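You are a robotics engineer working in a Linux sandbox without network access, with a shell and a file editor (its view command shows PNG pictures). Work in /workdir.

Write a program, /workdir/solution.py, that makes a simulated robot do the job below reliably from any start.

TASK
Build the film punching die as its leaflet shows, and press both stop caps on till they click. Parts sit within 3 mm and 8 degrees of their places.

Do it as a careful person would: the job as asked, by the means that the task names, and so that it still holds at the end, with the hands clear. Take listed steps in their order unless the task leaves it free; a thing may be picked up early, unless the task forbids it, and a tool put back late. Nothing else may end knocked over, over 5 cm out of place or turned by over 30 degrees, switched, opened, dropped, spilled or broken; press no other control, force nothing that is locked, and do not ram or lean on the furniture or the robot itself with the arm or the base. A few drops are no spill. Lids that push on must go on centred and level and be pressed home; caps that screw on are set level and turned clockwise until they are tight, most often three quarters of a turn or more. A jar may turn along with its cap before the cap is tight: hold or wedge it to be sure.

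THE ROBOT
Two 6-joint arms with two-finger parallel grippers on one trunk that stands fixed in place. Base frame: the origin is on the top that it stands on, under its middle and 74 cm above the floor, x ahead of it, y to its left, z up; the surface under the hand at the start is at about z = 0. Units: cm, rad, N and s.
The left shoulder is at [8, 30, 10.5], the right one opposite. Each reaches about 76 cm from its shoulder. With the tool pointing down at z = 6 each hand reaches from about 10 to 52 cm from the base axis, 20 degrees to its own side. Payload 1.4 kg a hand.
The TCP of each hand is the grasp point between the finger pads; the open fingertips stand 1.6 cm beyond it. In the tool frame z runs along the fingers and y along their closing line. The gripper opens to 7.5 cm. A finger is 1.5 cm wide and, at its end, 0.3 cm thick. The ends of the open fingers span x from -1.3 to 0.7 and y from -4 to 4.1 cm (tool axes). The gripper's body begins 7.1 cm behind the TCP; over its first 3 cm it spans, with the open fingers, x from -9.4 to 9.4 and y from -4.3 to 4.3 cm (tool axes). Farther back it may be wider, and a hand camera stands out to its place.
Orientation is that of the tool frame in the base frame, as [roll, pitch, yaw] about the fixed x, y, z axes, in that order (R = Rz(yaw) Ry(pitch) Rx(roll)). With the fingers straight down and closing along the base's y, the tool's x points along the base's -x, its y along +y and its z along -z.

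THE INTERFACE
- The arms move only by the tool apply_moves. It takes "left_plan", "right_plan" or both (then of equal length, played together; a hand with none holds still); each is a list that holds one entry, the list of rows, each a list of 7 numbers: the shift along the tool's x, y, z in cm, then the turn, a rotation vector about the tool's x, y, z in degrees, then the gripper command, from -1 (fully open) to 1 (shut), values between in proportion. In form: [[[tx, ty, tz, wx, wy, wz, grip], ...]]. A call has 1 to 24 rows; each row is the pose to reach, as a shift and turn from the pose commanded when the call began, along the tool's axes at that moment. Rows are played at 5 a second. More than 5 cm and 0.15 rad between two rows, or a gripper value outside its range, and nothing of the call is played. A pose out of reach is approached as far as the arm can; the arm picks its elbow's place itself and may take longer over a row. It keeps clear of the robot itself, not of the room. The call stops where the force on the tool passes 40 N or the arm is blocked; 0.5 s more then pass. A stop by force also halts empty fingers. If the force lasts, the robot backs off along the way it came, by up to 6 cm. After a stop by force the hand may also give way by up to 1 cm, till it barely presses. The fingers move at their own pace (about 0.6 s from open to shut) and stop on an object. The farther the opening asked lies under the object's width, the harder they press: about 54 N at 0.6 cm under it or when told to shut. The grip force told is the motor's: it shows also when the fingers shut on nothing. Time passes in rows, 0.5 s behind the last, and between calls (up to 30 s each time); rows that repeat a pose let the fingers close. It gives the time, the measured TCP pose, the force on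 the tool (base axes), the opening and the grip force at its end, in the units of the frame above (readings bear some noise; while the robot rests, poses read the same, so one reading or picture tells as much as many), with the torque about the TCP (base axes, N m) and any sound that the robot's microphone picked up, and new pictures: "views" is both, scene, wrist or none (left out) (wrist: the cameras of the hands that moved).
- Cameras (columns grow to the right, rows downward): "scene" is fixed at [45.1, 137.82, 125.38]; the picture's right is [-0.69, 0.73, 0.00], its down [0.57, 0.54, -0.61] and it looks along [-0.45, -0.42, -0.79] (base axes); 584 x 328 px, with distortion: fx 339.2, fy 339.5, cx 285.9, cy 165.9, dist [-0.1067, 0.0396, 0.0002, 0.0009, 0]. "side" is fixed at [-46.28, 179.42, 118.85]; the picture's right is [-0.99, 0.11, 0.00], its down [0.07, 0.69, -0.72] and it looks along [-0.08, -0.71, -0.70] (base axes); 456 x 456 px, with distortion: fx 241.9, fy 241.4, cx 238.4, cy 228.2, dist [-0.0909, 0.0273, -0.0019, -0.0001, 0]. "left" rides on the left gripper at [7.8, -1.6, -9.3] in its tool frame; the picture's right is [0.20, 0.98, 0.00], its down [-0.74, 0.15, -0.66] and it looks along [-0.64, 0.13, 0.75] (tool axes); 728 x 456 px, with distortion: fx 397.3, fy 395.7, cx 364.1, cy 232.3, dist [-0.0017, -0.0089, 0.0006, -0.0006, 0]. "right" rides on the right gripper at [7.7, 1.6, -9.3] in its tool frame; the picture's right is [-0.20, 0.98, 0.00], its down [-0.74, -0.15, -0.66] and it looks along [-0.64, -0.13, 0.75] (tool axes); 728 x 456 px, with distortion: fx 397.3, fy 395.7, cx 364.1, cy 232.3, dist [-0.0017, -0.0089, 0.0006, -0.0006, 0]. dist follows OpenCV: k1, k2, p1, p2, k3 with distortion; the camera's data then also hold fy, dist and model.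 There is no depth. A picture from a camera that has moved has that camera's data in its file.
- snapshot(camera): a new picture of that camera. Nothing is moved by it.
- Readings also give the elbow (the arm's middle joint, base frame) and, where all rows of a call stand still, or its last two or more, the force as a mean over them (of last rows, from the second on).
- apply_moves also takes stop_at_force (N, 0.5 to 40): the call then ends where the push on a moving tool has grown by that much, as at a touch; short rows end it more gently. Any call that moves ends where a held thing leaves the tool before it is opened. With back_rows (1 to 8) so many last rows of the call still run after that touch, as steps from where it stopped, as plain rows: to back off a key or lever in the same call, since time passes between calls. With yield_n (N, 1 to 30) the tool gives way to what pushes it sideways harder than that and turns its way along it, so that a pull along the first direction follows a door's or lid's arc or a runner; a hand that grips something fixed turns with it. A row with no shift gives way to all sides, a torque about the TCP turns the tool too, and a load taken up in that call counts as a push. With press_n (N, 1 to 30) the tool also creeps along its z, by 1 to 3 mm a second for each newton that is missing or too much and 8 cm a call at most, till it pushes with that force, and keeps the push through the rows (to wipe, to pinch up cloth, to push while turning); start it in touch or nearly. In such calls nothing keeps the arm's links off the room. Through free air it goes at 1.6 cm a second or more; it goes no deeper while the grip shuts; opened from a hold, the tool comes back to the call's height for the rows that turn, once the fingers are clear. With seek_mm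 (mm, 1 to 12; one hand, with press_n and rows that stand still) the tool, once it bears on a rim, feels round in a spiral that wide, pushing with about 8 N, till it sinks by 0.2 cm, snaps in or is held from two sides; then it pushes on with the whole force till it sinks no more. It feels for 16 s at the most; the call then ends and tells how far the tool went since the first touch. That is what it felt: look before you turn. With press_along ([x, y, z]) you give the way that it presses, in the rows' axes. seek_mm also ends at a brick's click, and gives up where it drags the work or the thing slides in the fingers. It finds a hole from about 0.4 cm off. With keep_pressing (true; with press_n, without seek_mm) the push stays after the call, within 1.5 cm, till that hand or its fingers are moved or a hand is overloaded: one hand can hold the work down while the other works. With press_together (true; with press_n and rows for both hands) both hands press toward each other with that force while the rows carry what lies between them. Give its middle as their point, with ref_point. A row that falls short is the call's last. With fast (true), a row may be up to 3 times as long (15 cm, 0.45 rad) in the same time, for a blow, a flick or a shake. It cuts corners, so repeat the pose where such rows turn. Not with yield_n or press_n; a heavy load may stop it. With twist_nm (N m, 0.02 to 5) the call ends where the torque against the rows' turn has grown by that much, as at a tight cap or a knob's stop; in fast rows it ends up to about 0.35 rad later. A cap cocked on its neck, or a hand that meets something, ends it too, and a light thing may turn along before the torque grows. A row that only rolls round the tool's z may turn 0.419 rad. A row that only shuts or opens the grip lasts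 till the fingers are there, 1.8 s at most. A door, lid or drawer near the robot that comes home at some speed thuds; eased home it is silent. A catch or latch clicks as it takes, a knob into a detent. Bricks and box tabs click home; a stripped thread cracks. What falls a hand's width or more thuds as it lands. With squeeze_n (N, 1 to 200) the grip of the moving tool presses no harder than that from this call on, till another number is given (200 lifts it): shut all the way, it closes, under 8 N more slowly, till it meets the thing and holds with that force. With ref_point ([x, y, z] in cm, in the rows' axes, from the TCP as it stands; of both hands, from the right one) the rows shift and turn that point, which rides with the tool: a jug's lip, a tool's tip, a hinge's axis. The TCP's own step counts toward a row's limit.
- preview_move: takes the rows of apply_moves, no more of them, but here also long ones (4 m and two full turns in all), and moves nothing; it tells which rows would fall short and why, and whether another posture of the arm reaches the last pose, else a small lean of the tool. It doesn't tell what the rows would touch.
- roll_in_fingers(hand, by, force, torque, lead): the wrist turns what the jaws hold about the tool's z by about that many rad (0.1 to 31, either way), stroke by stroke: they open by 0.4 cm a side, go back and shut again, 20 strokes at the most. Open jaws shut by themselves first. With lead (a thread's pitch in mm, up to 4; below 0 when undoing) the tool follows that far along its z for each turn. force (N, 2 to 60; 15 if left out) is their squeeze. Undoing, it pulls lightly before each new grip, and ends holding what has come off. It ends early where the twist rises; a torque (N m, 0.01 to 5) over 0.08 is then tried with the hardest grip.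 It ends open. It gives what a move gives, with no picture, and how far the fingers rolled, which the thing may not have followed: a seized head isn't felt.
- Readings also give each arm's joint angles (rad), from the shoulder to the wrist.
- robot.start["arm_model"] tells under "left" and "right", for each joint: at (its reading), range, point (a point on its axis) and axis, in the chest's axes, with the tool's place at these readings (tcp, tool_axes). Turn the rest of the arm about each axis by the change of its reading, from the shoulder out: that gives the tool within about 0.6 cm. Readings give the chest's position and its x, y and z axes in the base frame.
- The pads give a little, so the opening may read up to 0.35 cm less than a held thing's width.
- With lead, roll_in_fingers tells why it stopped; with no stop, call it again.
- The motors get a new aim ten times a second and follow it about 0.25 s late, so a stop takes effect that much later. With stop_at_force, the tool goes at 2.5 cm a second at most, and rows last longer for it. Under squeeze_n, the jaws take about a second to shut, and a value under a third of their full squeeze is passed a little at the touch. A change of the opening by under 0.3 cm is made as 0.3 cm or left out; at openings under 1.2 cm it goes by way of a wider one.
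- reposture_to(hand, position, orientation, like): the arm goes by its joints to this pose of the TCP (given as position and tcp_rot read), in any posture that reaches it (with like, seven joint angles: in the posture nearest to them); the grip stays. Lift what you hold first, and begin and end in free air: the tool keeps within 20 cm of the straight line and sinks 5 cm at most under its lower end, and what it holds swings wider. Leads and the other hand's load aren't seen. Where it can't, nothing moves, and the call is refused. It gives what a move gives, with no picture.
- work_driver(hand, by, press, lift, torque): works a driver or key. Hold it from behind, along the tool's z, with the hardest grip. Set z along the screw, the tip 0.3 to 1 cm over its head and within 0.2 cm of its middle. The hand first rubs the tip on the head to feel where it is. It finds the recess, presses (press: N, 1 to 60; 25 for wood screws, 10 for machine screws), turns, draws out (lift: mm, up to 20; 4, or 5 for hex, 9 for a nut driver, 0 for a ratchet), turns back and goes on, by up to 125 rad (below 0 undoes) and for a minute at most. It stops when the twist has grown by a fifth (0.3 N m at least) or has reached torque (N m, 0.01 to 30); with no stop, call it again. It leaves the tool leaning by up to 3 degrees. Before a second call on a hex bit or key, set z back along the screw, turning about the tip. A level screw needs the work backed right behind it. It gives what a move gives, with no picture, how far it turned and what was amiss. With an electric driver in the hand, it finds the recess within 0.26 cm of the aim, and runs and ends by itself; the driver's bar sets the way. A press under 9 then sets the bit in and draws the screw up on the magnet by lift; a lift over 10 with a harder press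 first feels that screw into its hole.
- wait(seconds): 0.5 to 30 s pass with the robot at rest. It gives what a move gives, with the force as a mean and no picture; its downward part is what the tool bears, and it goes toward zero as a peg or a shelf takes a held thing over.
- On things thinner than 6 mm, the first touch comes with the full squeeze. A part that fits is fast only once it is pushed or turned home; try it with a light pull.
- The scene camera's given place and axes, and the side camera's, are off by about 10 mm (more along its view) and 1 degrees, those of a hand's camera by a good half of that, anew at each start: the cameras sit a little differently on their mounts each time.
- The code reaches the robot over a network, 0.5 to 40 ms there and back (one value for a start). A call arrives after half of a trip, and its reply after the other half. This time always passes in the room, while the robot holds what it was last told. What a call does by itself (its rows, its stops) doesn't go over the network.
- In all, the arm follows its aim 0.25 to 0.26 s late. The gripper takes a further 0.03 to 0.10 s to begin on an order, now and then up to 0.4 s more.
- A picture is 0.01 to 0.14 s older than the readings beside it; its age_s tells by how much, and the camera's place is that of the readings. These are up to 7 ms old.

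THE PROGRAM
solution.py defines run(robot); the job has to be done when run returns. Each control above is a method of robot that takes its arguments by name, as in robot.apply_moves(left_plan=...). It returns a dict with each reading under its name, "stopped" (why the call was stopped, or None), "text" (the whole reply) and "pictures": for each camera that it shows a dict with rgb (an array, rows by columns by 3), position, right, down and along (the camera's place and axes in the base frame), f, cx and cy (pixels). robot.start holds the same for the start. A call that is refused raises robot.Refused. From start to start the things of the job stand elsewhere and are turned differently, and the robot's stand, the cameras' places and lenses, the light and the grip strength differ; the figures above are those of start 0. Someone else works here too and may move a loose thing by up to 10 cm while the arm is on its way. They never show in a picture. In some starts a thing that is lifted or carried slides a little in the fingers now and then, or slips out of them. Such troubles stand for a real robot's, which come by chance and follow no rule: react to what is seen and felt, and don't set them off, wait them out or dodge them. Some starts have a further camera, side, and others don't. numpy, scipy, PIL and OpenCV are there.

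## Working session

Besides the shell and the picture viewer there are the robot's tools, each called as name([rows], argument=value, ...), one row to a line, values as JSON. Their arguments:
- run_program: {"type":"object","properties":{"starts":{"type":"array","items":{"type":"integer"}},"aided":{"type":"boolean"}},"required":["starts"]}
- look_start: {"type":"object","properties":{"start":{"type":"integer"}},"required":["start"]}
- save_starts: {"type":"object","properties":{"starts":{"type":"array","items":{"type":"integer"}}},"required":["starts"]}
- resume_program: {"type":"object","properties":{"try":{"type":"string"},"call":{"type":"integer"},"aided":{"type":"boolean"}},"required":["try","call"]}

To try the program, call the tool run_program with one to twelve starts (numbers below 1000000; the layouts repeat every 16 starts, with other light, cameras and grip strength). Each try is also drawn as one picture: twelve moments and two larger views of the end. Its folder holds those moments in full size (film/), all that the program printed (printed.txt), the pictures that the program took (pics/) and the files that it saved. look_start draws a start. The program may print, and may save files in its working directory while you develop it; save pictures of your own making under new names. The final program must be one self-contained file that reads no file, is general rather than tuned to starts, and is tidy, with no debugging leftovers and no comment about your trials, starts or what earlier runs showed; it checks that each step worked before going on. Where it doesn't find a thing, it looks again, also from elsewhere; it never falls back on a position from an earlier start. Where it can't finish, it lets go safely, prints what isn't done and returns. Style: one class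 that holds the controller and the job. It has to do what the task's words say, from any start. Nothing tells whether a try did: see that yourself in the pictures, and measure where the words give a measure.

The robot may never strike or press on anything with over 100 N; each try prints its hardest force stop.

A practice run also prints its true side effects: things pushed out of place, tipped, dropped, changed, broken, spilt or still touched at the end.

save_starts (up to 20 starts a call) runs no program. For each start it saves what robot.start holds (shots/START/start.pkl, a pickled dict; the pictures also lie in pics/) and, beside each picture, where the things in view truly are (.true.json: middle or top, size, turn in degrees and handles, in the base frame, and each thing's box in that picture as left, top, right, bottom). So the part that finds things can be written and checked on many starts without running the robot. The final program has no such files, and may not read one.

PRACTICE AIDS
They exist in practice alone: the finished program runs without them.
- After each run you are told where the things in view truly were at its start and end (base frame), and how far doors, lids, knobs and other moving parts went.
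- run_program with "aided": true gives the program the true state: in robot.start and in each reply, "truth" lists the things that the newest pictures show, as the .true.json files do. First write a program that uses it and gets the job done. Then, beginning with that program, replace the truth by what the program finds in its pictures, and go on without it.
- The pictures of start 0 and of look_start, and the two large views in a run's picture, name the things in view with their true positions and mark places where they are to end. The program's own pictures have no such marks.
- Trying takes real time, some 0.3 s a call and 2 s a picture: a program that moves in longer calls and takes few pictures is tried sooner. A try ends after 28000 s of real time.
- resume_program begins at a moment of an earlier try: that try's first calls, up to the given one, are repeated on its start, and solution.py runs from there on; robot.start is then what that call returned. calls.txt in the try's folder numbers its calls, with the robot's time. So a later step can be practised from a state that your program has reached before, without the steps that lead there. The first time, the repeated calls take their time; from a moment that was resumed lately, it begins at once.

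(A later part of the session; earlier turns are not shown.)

run_program(starts=[354,357,358,359,360,361,362,363,364,365,366,367], aided=true)

```text
start 354: the program ran to its end; ended at 967 s after 788 calls; force stops 0; side effects: none; picture: runs/058_start354/film.png
truly, at the start (base frame, cm): black die plate middle [36.4, 55.6, 0.5], turned 81.0 degrees; brass guide plate middle [15.8, 46.7, 0.4], turned 17.0 degrees; red top plate middle [38.5, 33.1, 0.6], turned -88.0 degrees; window punch middle [38.3, 19.4, 1.7], turned -102.0 degrees; yellow die spring middle [48.3, 23.4, 1.9], turned -82.0 degrees; black stop cap middle [42.9, 20.6, 0.9], turned -64.0 degrees; black front bezel middle [28.0, -29.0, 3.8], turned -90.0 degrees; display leaflet middle [58.9, -29.0, 13.3], turned -90.0 degrees; punching die leaflet middle [62.2, 37.5, 13.3], turned -90.0 degrees; scrap tray middle [31.5, -49.0, 1.1], turned -90.0 degrees; cracked screen middle [25.5, -9.5, 1.6], turned -87.0 degrees
truly, at the end (base frame, cm): black die plate middle [27.5, 30.5, 2.7], turned -90.0 degrees; brass guide plate middle [27.5, 30.4, 3.6], turned -90.0 degrees; red top plate middle [27.5, 30.5, 6.6], turned -90.0 degrees; window punch middle [26.8, 28.5, 4.2], turned 90.0 degrees; yellow die spring middle [27.5, 22.8, 4.1], turned 136.0 degrees; black stop cap middle [27.5, 22.7, 8.2], turned 74.0 degrees; black stop cap middle [27.5, 38.3, 8.2], turned -77.0 degrees; black front bezel middle [28.0, -29.0, 3.8], turned -90.0 degrees; cracked screen middle [25.5, -9.5, 1.6], turned -87.0 degrees; scrap tray middle [31.5, -49.0, 1.1], turned -90.0 degrees; display leaflet middle [58.9, -29.0, 13.3], turned -90.0 degrees; punching die leaflet middle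 [62.2, 37.5, 13.3], turned -90.0 degrees
The die is built and both caps have clicked.

start 357: the program ran to its end; ended at 839 s after 615 calls; force stops 0; side effects: none; picture: runs/058_start357/film.png
truly, at the start (base frame, cm): black die plate middle [26.0, 60.5, 0.5], turned 130.0 degrees; brass guide plate middle [13.0, 45.6, 0.4], turned -73.0 degrees; red top plate middle [38.7, 54.0, 0.6], turned -91.0 degrees; window punch middle [39.0, 26.0, 1.7], turned 60.0 degrees; yellow die spring middle [49.0, 12.4, 1.9], turned 126.0 degrees; black stop cap middle [39.5, 40.1, 0.9], turned 122.0 degrees; scrap tray middle [31.5, -39.0, 1.1], turned -90.0 degrees; black front bezel middle [28.0, -19.0, 3.8], turned -90.0 degrees; new screen middle [28.0, -19.0, 2.6], turned -90.0 degrees; panel back case middle [28.0, -19.0, 2.9], turned -90.0 degrees; display leaflet middle [58.9, -19.0, 13.3], turned -90.0 degrees; punching die leaflet middle [59.2, 42.2, 13.3], turned -82.0 degrees; cracked screen middle [25.5, 0.5, 1.6], turned -87.0 degrees
truly, at the end (base frame, cm): black die plate middle [27.5, 40.5, 2.7], turned -90.0 degrees; brass guide plate middle [27.6, 40.5, 3.6], turned -90.0 degrees; red top plate middle [27.5, 40.5, 6.6], turned -90.0 degrees; window punch middle [26.8, 38.5, 4.2], turned 90.0 degrees; yellow die spring middle [27.4, 32.7, 4.1], turned -40.0 degrees; black stop cap middle [27.5, 48.3, 8.2], turned 167.0 degrees; black stop cap middle [27.5, 32.7, 8.2], turned -4.0 degrees; black front bezel middle [28.0, -19.0, 3.8], turned -90.0 degrees; new screen middle [28.0, -19.0, 2.6], turned -90.0 degrees; panel back case middle [28.0, -19.0, 2.9], turned -90.0 degrees; scrap tray middle [31.5, -39.0,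 1.1], turned -90.0 degrees; display leaflet middle [58.9, -19.0, 13.3], turned -90.0 degrees; punching die leaflet middle [59.2, 42.2, 13.3], turned -82.0 degrees; cracked screen middle [25.5, 0.5, 1.6], turned -87.0 degrees
Trying again: the die plate is not where it was seen.
The die is built and both caps have clicked.

start 358: the program ran to its end; ended at 908 s after 643 calls; force stops 0; side effects: none; picture: runs/058_start358/film.png
truly, at the start (base frame, cm): black die plate middle [38.8, 36.4, 0.5], turned 89.0 degrees; brass guide plate middle [21.8, 41.4, 0.4], turned 65.0 degrees; red top plate middle [41.8, 12.4, 0.6], turned -75.0 degrees; window punch middle [10.3, 1.1, 1.7], turned 43.0 degrees; yellow die spring middle [33.7, 9.8, 1.9], turned 46.0 degrees; yellow die spring middle [5.9, 13.2, 1.9], turned 15.0 degrees; black stop cap middle [38.0, 25.1, 0.9], turned 64.0 degrees; black stop cap middle [47.1, -7.3, 0.9], turned -12.0 degrees; silver thumb nut middle [28.0, -33.4, 4.9], turned -90.0 degrees; black front bezel middle [28.0, -39.0, 3.8], turned -90.0 degrees; new screen middle [28.0, -39.0, 2.6], turned -90.0 degrees; cracked screen middle [25.5, -19.5, 1.6], turned -87.0 degrees; punching die leaflet middle [60.1, 24.2, 13.3], turned -96.0 degrees; display leaflet middle [58.9, -39.0, 13.3], turned -90.0 degrees; scrap tray middle [31.5, -59.0, 1.1], turned -90.0 degrees
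truly, at the end (base frame, cm): black die plate middle [27.5, 20.5, 2.7], turned -90.0 degrees; brass guide plate middle [27.5, 20.5, 3.6], turned -90.0 degrees; red top plate middle [27.5, 20.5, 6.6], turned -90.0 degrees; black stop cap middle [27.5, 28.3, 8.2], turned -12.0 degrees; silver thumb nut middle [28.0, -33.4, 4.9], turned -90.0 degrees; black front bezel middle [28.0, -39.0, 3.8], turned -90.0 degrees; new screen middle [28.0, -39.0, 2.6], turned -90.0 degrees; silver thumb nut middle [28.0, -44.6, 4.9], turned -90.0 degrees; cracked screen middle [25.5, -19.5, 1.6], turned -87.0 degrees; display leaflet middle [58.9, -39.0, 13.3], turned -90.0 degrees; punching die leaflet middle [60.1, 24.2, 13.3], turned -96.0 degrees; scrap tray middle [31.5, -59.0, 1.1], turned -90.0 degrees; blue plug middle [29.9, 64.3, 0.6], turned -180.0 degrees; red plug middle [34.0, 66.3, 0.6], turned 180.0 degrees
Trying again: the die plate is not where it was seen.
The die is built and both caps have clicked.

start 359: the program ran to its end; ended at 1267 s after 850 calls; force stops 0; side effects: none; picture: runs/058_start359/film.png
truly, at the start (base frame, cm): black die plate middle [32.2, 23.4, 0.5], turned 108.0 degrees; brass guide plate middle [17.6, 21.3, 0.4], turned 164.0 degrees; red top plate middle [42.7, 3.4, 0.6], turned -80.0 degrees; window punch middle [40.2, -17.8, 1.7], turned -163.0 degrees; square punch middle [54.6, -19.9, 1.7], turned 85.0 degrees; pilot punch middle [47.0, -12.9, 1.7], turned 24.0 degrees; yellow die spring middle [14.1, -1.9, 1.9], turned 38.0 degrees; yellow die spring middle [20.6, -11.8, 1.9], turned 4.0 degrees; black stop cap middle [51.0, -22.3, 0.9], turned 17.0 degrees; cracked screen middle [25.5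, -39.5, 1.6], turned -87.0 degrees; red plug middle [34.0, 46.3, 0.6], turned 180.0 degrees; blue plug middle [29.9, 44.3, 0.6], turned -180.0 degrees; black plug middle [25.8, 45.5, 0.6], turned 180.0 degrees; yellow plug middle [21.7, 43.5, 0.6], turned 180.0 degrees; silver thumb nut middle [28.0, -53.4, 4.9], turned -90.0 degrees; punching die leaflet middle [61.3, 9.6, 13.3], turned -88.0 degrees
truly, at the end (base frame, cm): black die plate middle [27.5, 0.5, 2.7], turned -90.0 degrees; brass guide plate middle [27.5, 0.5, 3.6], turned -90.0 degrees; red top plate middle [27.5, 0.5, 6.6], turned -90.0 degrees; window punch middle [26.8, -1.4, 4.2], turned -90.0 degrees; square punch middle [27.3, 1.8, 4.2], turned 90.0 degrees; yellow die spring middle [27.5, 8.4, 4.1], turned -53.0 degrees; yellow die spring middle [27.5, -7.4, 4.1], turned 4.0 degrees; black stop cap middle [27.5, 8.3, 8.2], turned -38.0 degrees; black stop cap middle [27.5, -7.3, 8.2], turned 48.0 degrees; cracked screen middle [25.5, -39.5, 1.6], turned -87.0 degrees; blue plug middle [29.9, 44.3, 0.6], turned -180.0 degrees; yellow plug middle [21.7, 43.5, 0.6], turned 180.0 degrees; black plug middle [25.8, 45.5, 0.6], turned 180.0 degrees; red plug middle [34.0, 46.3, 0.6], turned 180.0 degrees; green plug middle [17.6, 44.8, 0.6], turned 180.0 degrees; silver thumb nut middle [28.0, -53.4, 4.9], turned -90.0 degrees
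Trying again: the square punch has shifted in the fingers.
Trying again: the fingers did not get hold of the square punch.
Trying again: the spring is not where it was seen.
The die is built and both caps have clicked.

start 360: the program ran to its end; ended at 947 s after 642 calls; force stops 0; side effects: none; picture: runs/058_start360/film.png
truly, at the start (base frame, cm): black die plate middle [32.4, 19.5, 0.5], turned 71.0 degrees; brass guide plate middle [13.5, 3.7, 0.4], turned 109.0 degrees; red top plate middle [43.7, 4.1, 0.6], turned -86.0 degrees; window punch middle [43.2, -33.8, 1.7], turned 30.0 degrees; yellow die spring middle [38.7, -20.5, 1.9], turned -87.0 degrees; yellow die spring middle [6.2, -10.1, 1.9], turned -156.0 degrees; black stop cap middle [42.5, -23.3, 0.9], turned 6.0 degrees; cracked screen middle [25.5, -39.5, 1.6], turned -87.0 degrees; red plug middle [34.0, 46.3, 0.6], turned 180.0 degrees; silver thumb nut middle [28.0, -53.4, 4.9], turned -90.0 degrees; black front bezel middle [28.0, -59.0, 3.8], turned -90.0 degrees; clear cover window middle [28.0, -59.0, 3.2], turned -90.0 degrees; new screen middle [28.0, -59.0, 2.6], turned -90.0 degrees; panel back case middle [28.0, -59.0, 2.9], turned -90.0 degrees; display leaflet middle [58.9, -59.0, 13.3], turned -90.0 degrees; punching die leaflet middle [59.6, -0.5, 13.3], turned -93.0 degrees
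truly, at the end (base frame, cm): black die plate middle [27.4, 0.4, 2.7], turned -90.0 degrees; brass guide plate middle [27.5, 0.4, 3.6], turned -90.0 degrees; red top plate middle [27.5, 0.5, 6.6], turned -90.0 degrees; window punch middle [26.7, -1.5, 4.2], turned 90.0 degrees; yellow die spring middle [27.5, -7.4, 4.1], turned 80.0 degrees; yellow die spring middle [27.5, 8.4, 4.1], turned 101.0 degrees; black stop cap middle [27.5, 8.3, 8.2], turned -5.0 degrees; black stop cap middle [27.5, -7.3, 8.2], turned 38.0 degrees; cracked screen middle [25.5, -39.5, 1.6], turned -87.0 degrees; green plug middle [17.6, 44.8, 0.6], turned 180.0 degrees; silver thumb nut middle [28.0, -53.4, 4.9], turned -90.0 degrees; black front bezel middle [28.0, -59.0, 3.8], turned -90.0 degrees; clear cover window middle [28.0, -59.0, 3.2], turned -90.0 degrees; new screen middle [28.0, -59.0, 2.6], turned -90.0 degrees; panel back case middle [28.0, -59.0, 2.9], turned -90.0 degrees; silver thumb nut middle [28.0, -64.6, 4.9], turned -90.0 degrees
Trying again: the spring has shifted in the fingers.
The die is built and both caps have clicked.

start 361: the program ran to its end; ended at 893 s after 622 calls; force stops 0; side effects: none; picture: runs/058_start361/film.png
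truly, at the start (base frame, cm): black die plate middle [34.0, 23.4, 0.5], turned -74.0 degrees; brass guide plate middle [18.0, 19.4, 0.4], turned 128.0 degrees; red top plate middle [41.8, 2.8, 0.6], turned -72.0 degrees; window punch middle [38.5, -12.8, 1.7], turned -53.0 degrees; yellow die spring middle [15.6, 5.8, 1.9], turned -165.0 degrees; yellow die spring middle [17.5, -18.1, 1.9], turned 105.0 degrees; black stop cap middle [33.2, 2.6, 0.9], turned -24.0 degrees; black stop cap middle [37.1, -20.7, 0.9], turned -35.0 degrees; cracked screen middle [25.5, -39.5, 1.6], turned -87.0 degrees; red plug middle [34.0, 46.3, 0.6], turned 180.0 degrees; blue plug middle [29.9, 44.3, 0.6], turned -180.0 degrees; black plug middle [25.8, 45.5, 0.6], turned 180.0 degrees; yellow plug middle [21.7, 43.5, 0.6], turned 180.0 degrees; silver thumb nut middle [28.0, -53.4, 4.9], turned -90.0 degrees; green plug middle [17.6, 44.8, 0.6], turned 180.0 degrees; punching die leaflet middle [59.2, -3.8, 13.3], turned -91.0 degrees
truly, at the end (base frame, cm): black die plate middle [27.5, 0.5, 2.7], turned -90.0 degrees; brass guide plate middle [27.5, 0.5, 3.6], turned -90.0 degrees; red top plate middle [27.5, 0.5, 6.6], turned 90.0 degrees; window punch middle [26.8, -1.5, 4.2], turned 90.0 degrees; yellow die spring middle [27.5, 8.4, 4.1], turned -112.0 degrees; yellow die spring middle [27.5, -7.4, 4.1], turned 43.0 degrees; black stop cap middle [27.5, 8.3, 8.2], turned -176.0 degrees; black stop cap middle [27.5, -7.3, 8.2], turned -21.0 degrees; cracked screen middle [25.5, -39.5, 1.6], turned -87.0 degrees; blue plug middle [29.9, 44.3, 0.6], turned -180.0 degrees; yellow plug middle [21.7, 43.5, 0.6], turned 180.0 degrees; black plug middle [25.8, 45.5, 0.6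], turned 180.0 degrees; red plug middle [34.0, 46.3, 0.6], turned 180.0 degrees; green plug middle [17.6, 44.8, 0.6], turned 180.0 degrees; silver thumb nut middle [28.0, -53.4, 4.9], turned -90.0 degrees; black front bezel middle [28.0, -59.0, 3.8], turned -90.0 degrees
The die is built and both caps have clicked.

start 362: the program ran to its end; ended at 1123 s after 739 calls; force stops 0; side effects: none; picture: runs/058_start362/film.png
truly, at the start (base frame, cm): black die plate middle [36.0, 55.6, 0.5], turned -132.0 degrees; brass guide plate middle [9.2, 49.2, 0.4], turned 42.0 degrees; red top plate middle [40.2, 36.7, 0.6], turned 110.0 degrees; window punch middle [17.6, 16.2, 1.7], turned 128.0 degrees; square punch middle [51.1, 7.0, 1.7], turned -64.0 degrees; yellow die spring middle [41.1, 18.5, 1.9], turned 98.0 degrees; yellow die spring middle [9.3, 10.6, 1.9], turned -35.0 degrees; black stop cap middle [38.1, 23.7, 0.9], turned -128.0 degrees; black stop cap middle [51.0, 1.6, 0.9], turned -89.0 degrees; black front bezel middle [28.0, -29.0, 3.8], turned -90.0 degrees; silver thumb nut middle [28.0, -34.6, 4.9], turned -90.0 degrees; clear cover window middle [28.0, -29.0, 3.2], turned -90.0 degrees; new screen middle [28.0, -29.0, 2.6], turned -90.0 degrees; display leaflet middle [58.9, -29.0, 13.3], turned -90.0 degrees; punching die leaflet middle [61.0, 32.5, 13.3], turned -92.0 degrees; scrap tray middle [31.5, -49.0, 1.1], turned -90.0 degrees
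truly, at the end (base frame, cm): black die plate middle [27.5, 30.5, 2.7], turned -90.0 degrees; brass guide plate middle [27.5, 30.5, 3.6], turned -90.0 degrees; red top plate middle [27.5, 30.5, 6.6], turned 90.0 degrees; window punch middle [26.8, 28.5, 4.2], turned -90.0 degrees; square punch middle [27.3, 31.8, 4.2], turned 90.0 degrees; yellow die spring middle [27.4, 22.7, 4.1], turned -143.0 degrees; yellow die spring middle [27.4, 38.3, 4.1], turned -124.0 degrees; black stop cap middle [27.5, 38.3, 8.2], turned -121.0 degrees; black stop cap middle [27.5, 22.7, 8.2], turned 166.0 degrees; silver thumb nut middle [28.0, -34.6, 4.9], turned -90.0 degrees; black front bezel middle [28.0, -29.0, 3.8], turned -90.0 degrees; clear cover window middle [28.0, -29.0, 3.2], turned -90.0 degrees; new screen middle [28.0, -29.0, 2.6], turned -90.0 degrees; cracked screen middle [25.5, -9.5, 1.6], turned -87.0 degrees; scrap tray middle [31.5, -49.0, 1.1], turned -90.0 degrees; display leaflet middle [58.9, -29.0, 13.3], turned -90.0 degrees
Trying again: the spring slipped out of the fingers.
Trying again: the top plate slipped out of the fingers.
The die is built and both caps have clicked.

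start 363: the program ran to its end; ended at 798 s after 597 calls; force stops 0; side effects: none; picture: runs/058_start363/film.png
truly, at the start (base frame, cm): black die plate middle [41.7, 30.2, 0.5], turned -116.0 degrees; brass guide plate middle [13.8, 7.7, 0.4], turned -4.0 degrees; red top plate middle [29.2, 39.7, 0.6], turned 93.0 degrees; window punch middle [33.1, 25.2, 1.7], turned -44.0 degrees; yellow die spring middle [15.8, 18.4, 1.9], turned 55.0 degrees; yellow die spring middle [18.8, -2.4, 1.9], turned -11.0 degrees; black stop cap middle [9.3, -10.9, 0.9], turned -86.0 degrees; black stop cap middle [45.2, 15.0, 0.9], turned 93.0 degrees; cracked screen middle [25.5, -29.5, 1.6], turned -87.0 degrees; silver thumb nut middle [28.0, -43.4, 4.9], turned -90.0 degrees; black front bezel middle [28.0, -49.0, 3.8], turned -90.0 degrees; clear cover window middle [28.0, -49.0, 3.2], turned -90.0 degrees; new screen middle [28.0, -49.0, 2.6], turned -90.0 degrees; panel back case middle [28.0, -49.0, 2.9], turned -90.0 degrees; display leaflet middle [58.9, -49.0, 13.3], turned -90.0 degrees; punching die leaflet middle [61.1, 10.7, 13.3], turned -88.0 degrees
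truly, at the end (base frame, cm): black die plate middle [27.4, 10.5, 2.7], turned -90.0 degrees; brass guide plate middle [27.4, 10.5, 3.6], turned -90.0 degrees; red top plate middle [27.5, 10.5, 6.6], turned 90.0 degrees; window punch middle [26.7, 8.6, 4.2], turned -90.0 degrees; yellow die spring middle [27.4, 18.3, 4.1], turned 68.0 degrees; yellow die spring middle [27.5, 2.7, 4.1], turned 52.0 degrees; black stop cap middle [27.5, 2.7, 8.2], turned 4.0 degrees; black stop cap middle [27.5, 18.3, 8.2], turned 32.0 degrees; cracked screen middle [25.5, -29.5, 1.6], turned -87.0 degrees; silver thumb nut middle [28.0, -43.4, 4.9], turned -90.0 degrees; black front bezel middle [28.0, -49.0, 3.8], turned -90.0 degrees; clear cover window middle [28.0, -49.0, 3.2], turned -90.0 degrees; new screen middle [28.0, -49.0, 2.6], turned -90.0 degrees; panel back case middle [28.0, -49.0, 2.9], turned -90.0 degrees; silver thumb nut middle [28.0, -54.6, 4.9], turned -90.0 degrees; blue plug middle [29.9, 54.3, 0.6], turned -180.0 degrees
The die is built and both caps have clicked.

start 364: the program ran to its end; ended at 908 s after 642 calls; force stops 0; side effects: none; picture: runs/058_start364/film.png
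truly, at the start (base frame, cm): black die plate middle [9.7, 47.1, 0.5], turned 48.0 degrees; brass guide plate middle [26.7, 53.2, 0.4], turned 174.0 degrees; red top plate middle [36.3, 21.0, 0.6], turned -90.0 degrees; window punch middle [52.6, 5.1, 1.7], turned 48.0 degrees; square punch middle [15.1, 14.8, 1.7], turned -51.0 degrees; yellow die spring middle [45.6, 11.6, 1.9], turned -87.0 degrees; yellow die spring middle [8.5, 10.3, 1.9], turned 99.0 degrees; black stop cap middle [36.9, 43.6, 0.9], turned -56.0 degrees; black stop cap middle [36.0, 33.3, 0.9], turned 103.0 degrees; black front bezel middle [28.0, -29.0, 3.8], turned -90.0 degrees; silver thumb nut middle [28.0, -34.6, 4.9], turned -90.0 degrees; new screen middle [28.0, -29.0, 2.6], turned -90.0 degrees; display leaflet middle [58.9, -29.0, 13.3], turned -90.0 degrees; punching die leaflet middle [60.4, 40.1, 13.3], turned -92.0 degrees; scrap tray middle [31.5, -49.0, 1.1], turned -90.0 degrees; cracked screen middle [25.5, -9.5, 1.6], turned -87.0 degrees
truly, at the end (base frame, cm): black die plate middle [27.5, 30.5, 2.7], turned -90.0 degrees; brass guide plate middle [27.5, 30.5, 3.6], turned -90.0 degrees; red top plate middle [27.5, 30.5, 6.6], turned 90.0 degrees; window punch middle [26.8, 28.6, 4.2], turned 90.0 degrees; square punch middle [27.3, 31.8, 4.2], turned -90.0 degrees; yellow die spring middle [27.5, 38.2, 4.1], turned 122.0 degrees; yellow die spring middle [27.4, 22.7, 4.1], turned 147.0 degrees; black stop cap middle [27.5, 22.7, 8.2], turned 34.0 degrees; black stop cap middle [27.5, 38.3, 8.2], turned 163.0 degrees; silver thumb nut middle [28.0, -34.6, 4.9], turned -90.0 degrees; black front bezel middle [28.0, -29.0, 3.8], turned -90.0 degrees; new screen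 middle [28.0, -29.0, 2.6], turned -90.0 degrees; scrap tray middle [31.5, -49.0, 1.1], turned -90.0 degrees; cracked screen middle [25.5, -9.5, 1.6], turned -87.0 degrees; display leaflet middle [58.9, -29.0, 13.3], turned -90.0 degrees; punching die leaflet middle [60.4, 40.1, 13.3], turned -92.0 degrees
Trying again: the spring has shifted in the fingers.
The die is built and both caps have clicked.

start 365: the program ran to its end; ended at 940 s after 668 calls; force stops 0; side effects: none; picture: runs/058_start365/film.png
truly, at the start (base frame, cm): black die plate middle [40.8, 20.7, 0.5], turned 128.0 degrees; brass guide plate middle [20.4, 31.9, 0.4], turned 172.0 degrees; red top plate middle [41.4, -11.6, 0.6], turned 97.0 degrees; window punch middle [32.9, -21.1, 1.7], turned 61.0 degrees; yellow die spring middle [44.9, 2.4, 1.9], turned 91.0 degrees; yellow die spring middle [36.6, 6.3, 1.9], turned -160.0 degrees; cracked screen middle [25.5, -29.5, 1.6], turned -87.0 degrees; silver thumb nut middle [28.0, -43.4, 4.9], turned -90.0 degrees; black front bezel middle [28.0, -49.0, 3.8], turned -90.0 degrees; new screen middle [28.0, -49.0, 2.6], turned -90.0 degrees; panel back case middle [28.0, -49.0, 2.9], turned -90.0 degrees; display leaflet middle [58.9, -49.0, 13.3], turned -90.0 degrees; punching die leaflet middle [58.8, 9.5, 13.3], turned -87.0 degrees; silver thumb nut middle [28.0, -54.6, 4.9], turned -90.0 degrees; scrap tray middle [31.5, -69.0, 1.1], turned -90.0 degrees
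truly, at the end (base frame, cm): black die plate middle [27.5, 10.5, 2.7], turned -90.0 degrees; brass guide plate middle [27.5, 10.5, 3.6], turned -90.0 degrees; red top plate middle [27.5, 10.5, 6.6], turned 90.0 degrees; window punch middle [26.7, 8.5, 4.2], turned 90.0 degrees; black stop cap middle [27.5, 18.3, 8.2], turned -99.0 degrees; cracked screen middle [25.5, -29.5, 1.6], turned -87.0 degrees; silver thumb nut middle [28.0, -43.4, 4.9], turned -90.0 degrees; black front bezel middle [28.0, -49.0, 3.8], turned -90.0 degrees; new screen middle [28.0, -49.0, 2.6], turned -90.0 degrees; panel back case middle [28.0, -49.0, 2.9], turned -90.0 degrees; silver thumb nut middle [28.0, -54.6, 4.9], turned -90.0 degrees; blue plug middle [29.9, 54.3, 0.6], turned -180.0 degrees; red plug middle [34.0, 56.3, 0.6], turned 180.0 degrees; display leaflet middle [58.9, -49.0, 13.3], turned -90.0 degrees; punching die leaflet middle [58.8, 9.5, 13.3], turned -87.0 degrees
The die is built and both caps have clicked.

start 366: the program ran to its end; ended at 986 s after 693 calls; force stops 0; side effects: none; picture: runs/058_start366/film.png
truly, at the start (base frame, cm): black die plate middle [40.1, 15.8, 0.5], turned 85.0 degrees; brass guide plate middle [12.3, 11.3, 0.4], turned 82.0 degrees; red top plate middle [23.7, 23.4, 0.6], turned 83.0 degrees; window punch middle [43.3, -8.5, 1.7], turned -115.0 degrees; square punch middle [16.9, -20.0, 1.7], turned -31.0 degrees; yellow die spring middle [13.1, 0.9, 1.9], turned -25.0 degrees; yellow die spring middle [19.5, -11.2, 1.9], turned 160.0 degrees; black stop cap middle [44.0, -17.2, 0.9], turned 133.0 degrees; black stop cap middle [12.4, -19.1, 0.9], turned -152.0 degrees; cracked screen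 middle [25.5, -39.5, 1.6], turned -87.0 degrees; blue plug middle [29.9, 44.3, 0.6], turned -180.0 degrees; red plug middle [34.0, 46.3, 0.6], turned 180.0 degrees; black plug middle [25.8, 45.5, 0.6], turned 180.0 degrees; yellow plug middle [21.7, 43.5, 0.6], turned 180.0 degrees; silver thumb nut middle [28.0, -53.4, 4.9], turned -90.0 degrees; green plug middle [17.6, 44.8, 0.6], turned 180.0 degrees
truly, at the end (base frame, cm): black die plate middle [27.5, 0.5, 2.7], turned -90.0 degrees; brass guide plate middle [27.5, 0.5, 3.6], turned -90.0 degrees; red top plate middle [27.5, 0.5, 6.6], turned 90.0 degrees; window punch middle [26.8, -1.5, 4.2], turned -90.0 degrees; square punch middle [27.3, 1.8, 4.2], turned 91.0 degrees; yellow die spring middle [27.5, 8.4, 4.1], turned -131.0 degrees; yellow die spring middle [27.5, -7.4, 4.1], turned 100.0 degrees; black stop cap middle [27.5, 8.3, 8.2], turned 161.0 degrees; black stop cap middle [27.5, -7.3, 8.2], turned 132.0 degrees; cracked screen middle [25.5, -39.5, 1.6], turned -87.0 degrees; blue plug middle [29.9, 44.3, 0.6], turned -180.0 degrees; yellow plug middle [21.7, 43.5, 0.6], turned 180.0 degrees; black plug middle [25.8, 45.5, 0.6], turned 180.0 degrees; red plug middle [34.0, 46.3, 0.6], turned 180.0 degrees; green plug middle [17.6, 44.8, 0.6], turned 180.0 degrees; silver thumb nut middle [28.0, -53.4, 4.9], turned -90.0 degrees
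Trying again: the guide plate is not where it was seen.
Trying again: the hand does not get to its place.
The die is built and both caps have clicked.

start 367: the program ran to its end; ended at 846 s after 632 calls; force stops 0; side effects: none; picture: runs/058_start367/film.png
truly, at the start (base frame, cm): black die plate middle [8.8, 14.6, 0.5], turned -2.0 degrees; brass guide plate middle [28.1, 31.2, 0.4], turned -45.0 degrees; red top plate middle [39.0, 11.5, 0.6], turned -89.0 degrees; window punch middle [44.8, -9.9, 1.7], turned 39.0 degrees; square punch middle [39.6, -10.6, 1.7], turned 173.0 degrees; yellow die spring middle [45.0, 12.1, 1.9], turned 90.0 degrees; yellow die spring middle [13.9, 6.0, 1.9], turned 44.0 degrees; black stop cap middle [39.7, -4.7, 0.9], turned -168.0 degrees; black stop cap middle [45.2, 0.5, 0.9], turned -24.0 degrees; cracked screen middle [25.5, -29.5, 1.6], turned -87.0 degrees; silver thumb nut middle [28.0, -43.4, 4.9], turned -90.0 degrees; black front bezel middle [28.0, -49.0, 3.8], turned -90.0 degrees; clear cover window middle [28.0, -49.0, 3.2], turned -90.0 degrees; new screen middle [28.0, -49.0, 2.6], turned -90.0 degrees; panel back case middle [28.0, -49.0, 2.9], turned -90.0 degrees; display leaflet middle [58.9, -49.0, 13.3], turned -90.0 degrees
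truly, at the end (base frame, cm): black die plate middle [27.5, 10.5, 2.7], turned -91.0 degrees; brass guide plate middle [27.5, 10.5, 3.6], turned -90.0 degrees; red top plate middle [27.5, 10.5, 6.6], turned -90.0 degrees; window punch middle [26.7, 8.6, 4.2], turned 90.0 degrees; yellow die spring middle [27.5, 2.8, 4.1], turned 76.0 degrees; yellow die spring middle [27.4, 18.3, 4.1], turned -46.0 degrees; black stop cap middle [27.5, 2.7, 8.2], turned -154.0 degrees; black stop cap middle [27.5, 18.3, 8.2], turned -158.0 degrees; cracked screen middle [25.5, -29.5, 1.6], turned -87.0 degrees; silver thumb nut middle [28.0, -43.4, 4.9], turned -90.0 degrees; black front bezel middle [28.0, -49.0, 3.8], turned -90.0 degrees; clear cover window middle [28.0, -49.0, 3.2], turned -90.0 degrees; new screen middle [28.0, -49.0, 2.6], turned -90.0 degrees; panel back case middle [28.0, -49.0, 2.9], turned -90.0 degrees; silver thumb nut middle [28.0, -54.6, 4.9], turned -90.0 degrees; display leaflet middle [58.9, -49.0, 13.3], turned -90.0 degrees
Trying again: the hand does not get to its place.
The die is built and both caps have clicked.
```

```bash
cd /workdir && ls && wc -l src/*.py lib.py && ls runs | tail -5
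```

```text
__pycache__
ba.py
ba2.py
ba3.py
build.py
cal.py
crop.py
dbg.py
dd.py
dev.py
dv.py
e1.py
e10.py
e11.py
e2.py
e3.py
e4.py
e5.py
e6.py
e7.py
e8.py
e9.py
ed.py
edge.py
edit1.py
edit2.py
edit3.py
edit4.py
edit5.py
edit6.py
edit7.py
fallback1.py
fallback2.py
g1.pkl
g2.pkl
geom.py
kfit.py
kin.py
lg
lib.py
lib056.py
mont.py
o0.txt
o1.txt
offers0.pkl
offers1.pkl
pics
poses9.pkl
raw.py
rec.py
replay.py
rp.py
runs
shots
show.py
slides.py
sm.py
solution.py
src
src_old1
src_old10
src_old11
src_old12
src_old2
src_old3
src_old4
src_old5
src_old6
src_old7
src_old8
src_old9
start0
stub.py
t.py
t10.py
t11.py
t12.py
t13.py
t14.py
t15.py
t16.py
t17.py
t18.py
t19.py
t2.py
t20.py
t21.py
t22.py
t23.py
t24.py
t25.py
t26.py
t27.py
t28.py
t29.py
t3.py
t30.py
t31.py
t32.py
t33.py
t34.py
t35.py
t36.py
t4.py
t40.py
t41.py
t42.py
t43.py
t44.py
t45.py
t46.py
t47.py
t48.py
t49.py
t5.py
t50.py
t51.py
t52.py
t53.py
t54.py
t6.py
t7.py
t8.py
t9.py
tools_list.py
tplan.py
truth.pkl
v
vis.py
    67 src/a_head.py
   296 src/b_shapes.py
   209 src/c_vision.py
   133 src/d_arm.py
    70 src/d_grasps.py
   404 src/e_control.py
   289 src/f_plan.py
   486 src/g_job.py
  1954 lib.py
  3908 total
058_start363
058_start364
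058_start365
058_start366
058_start367
```

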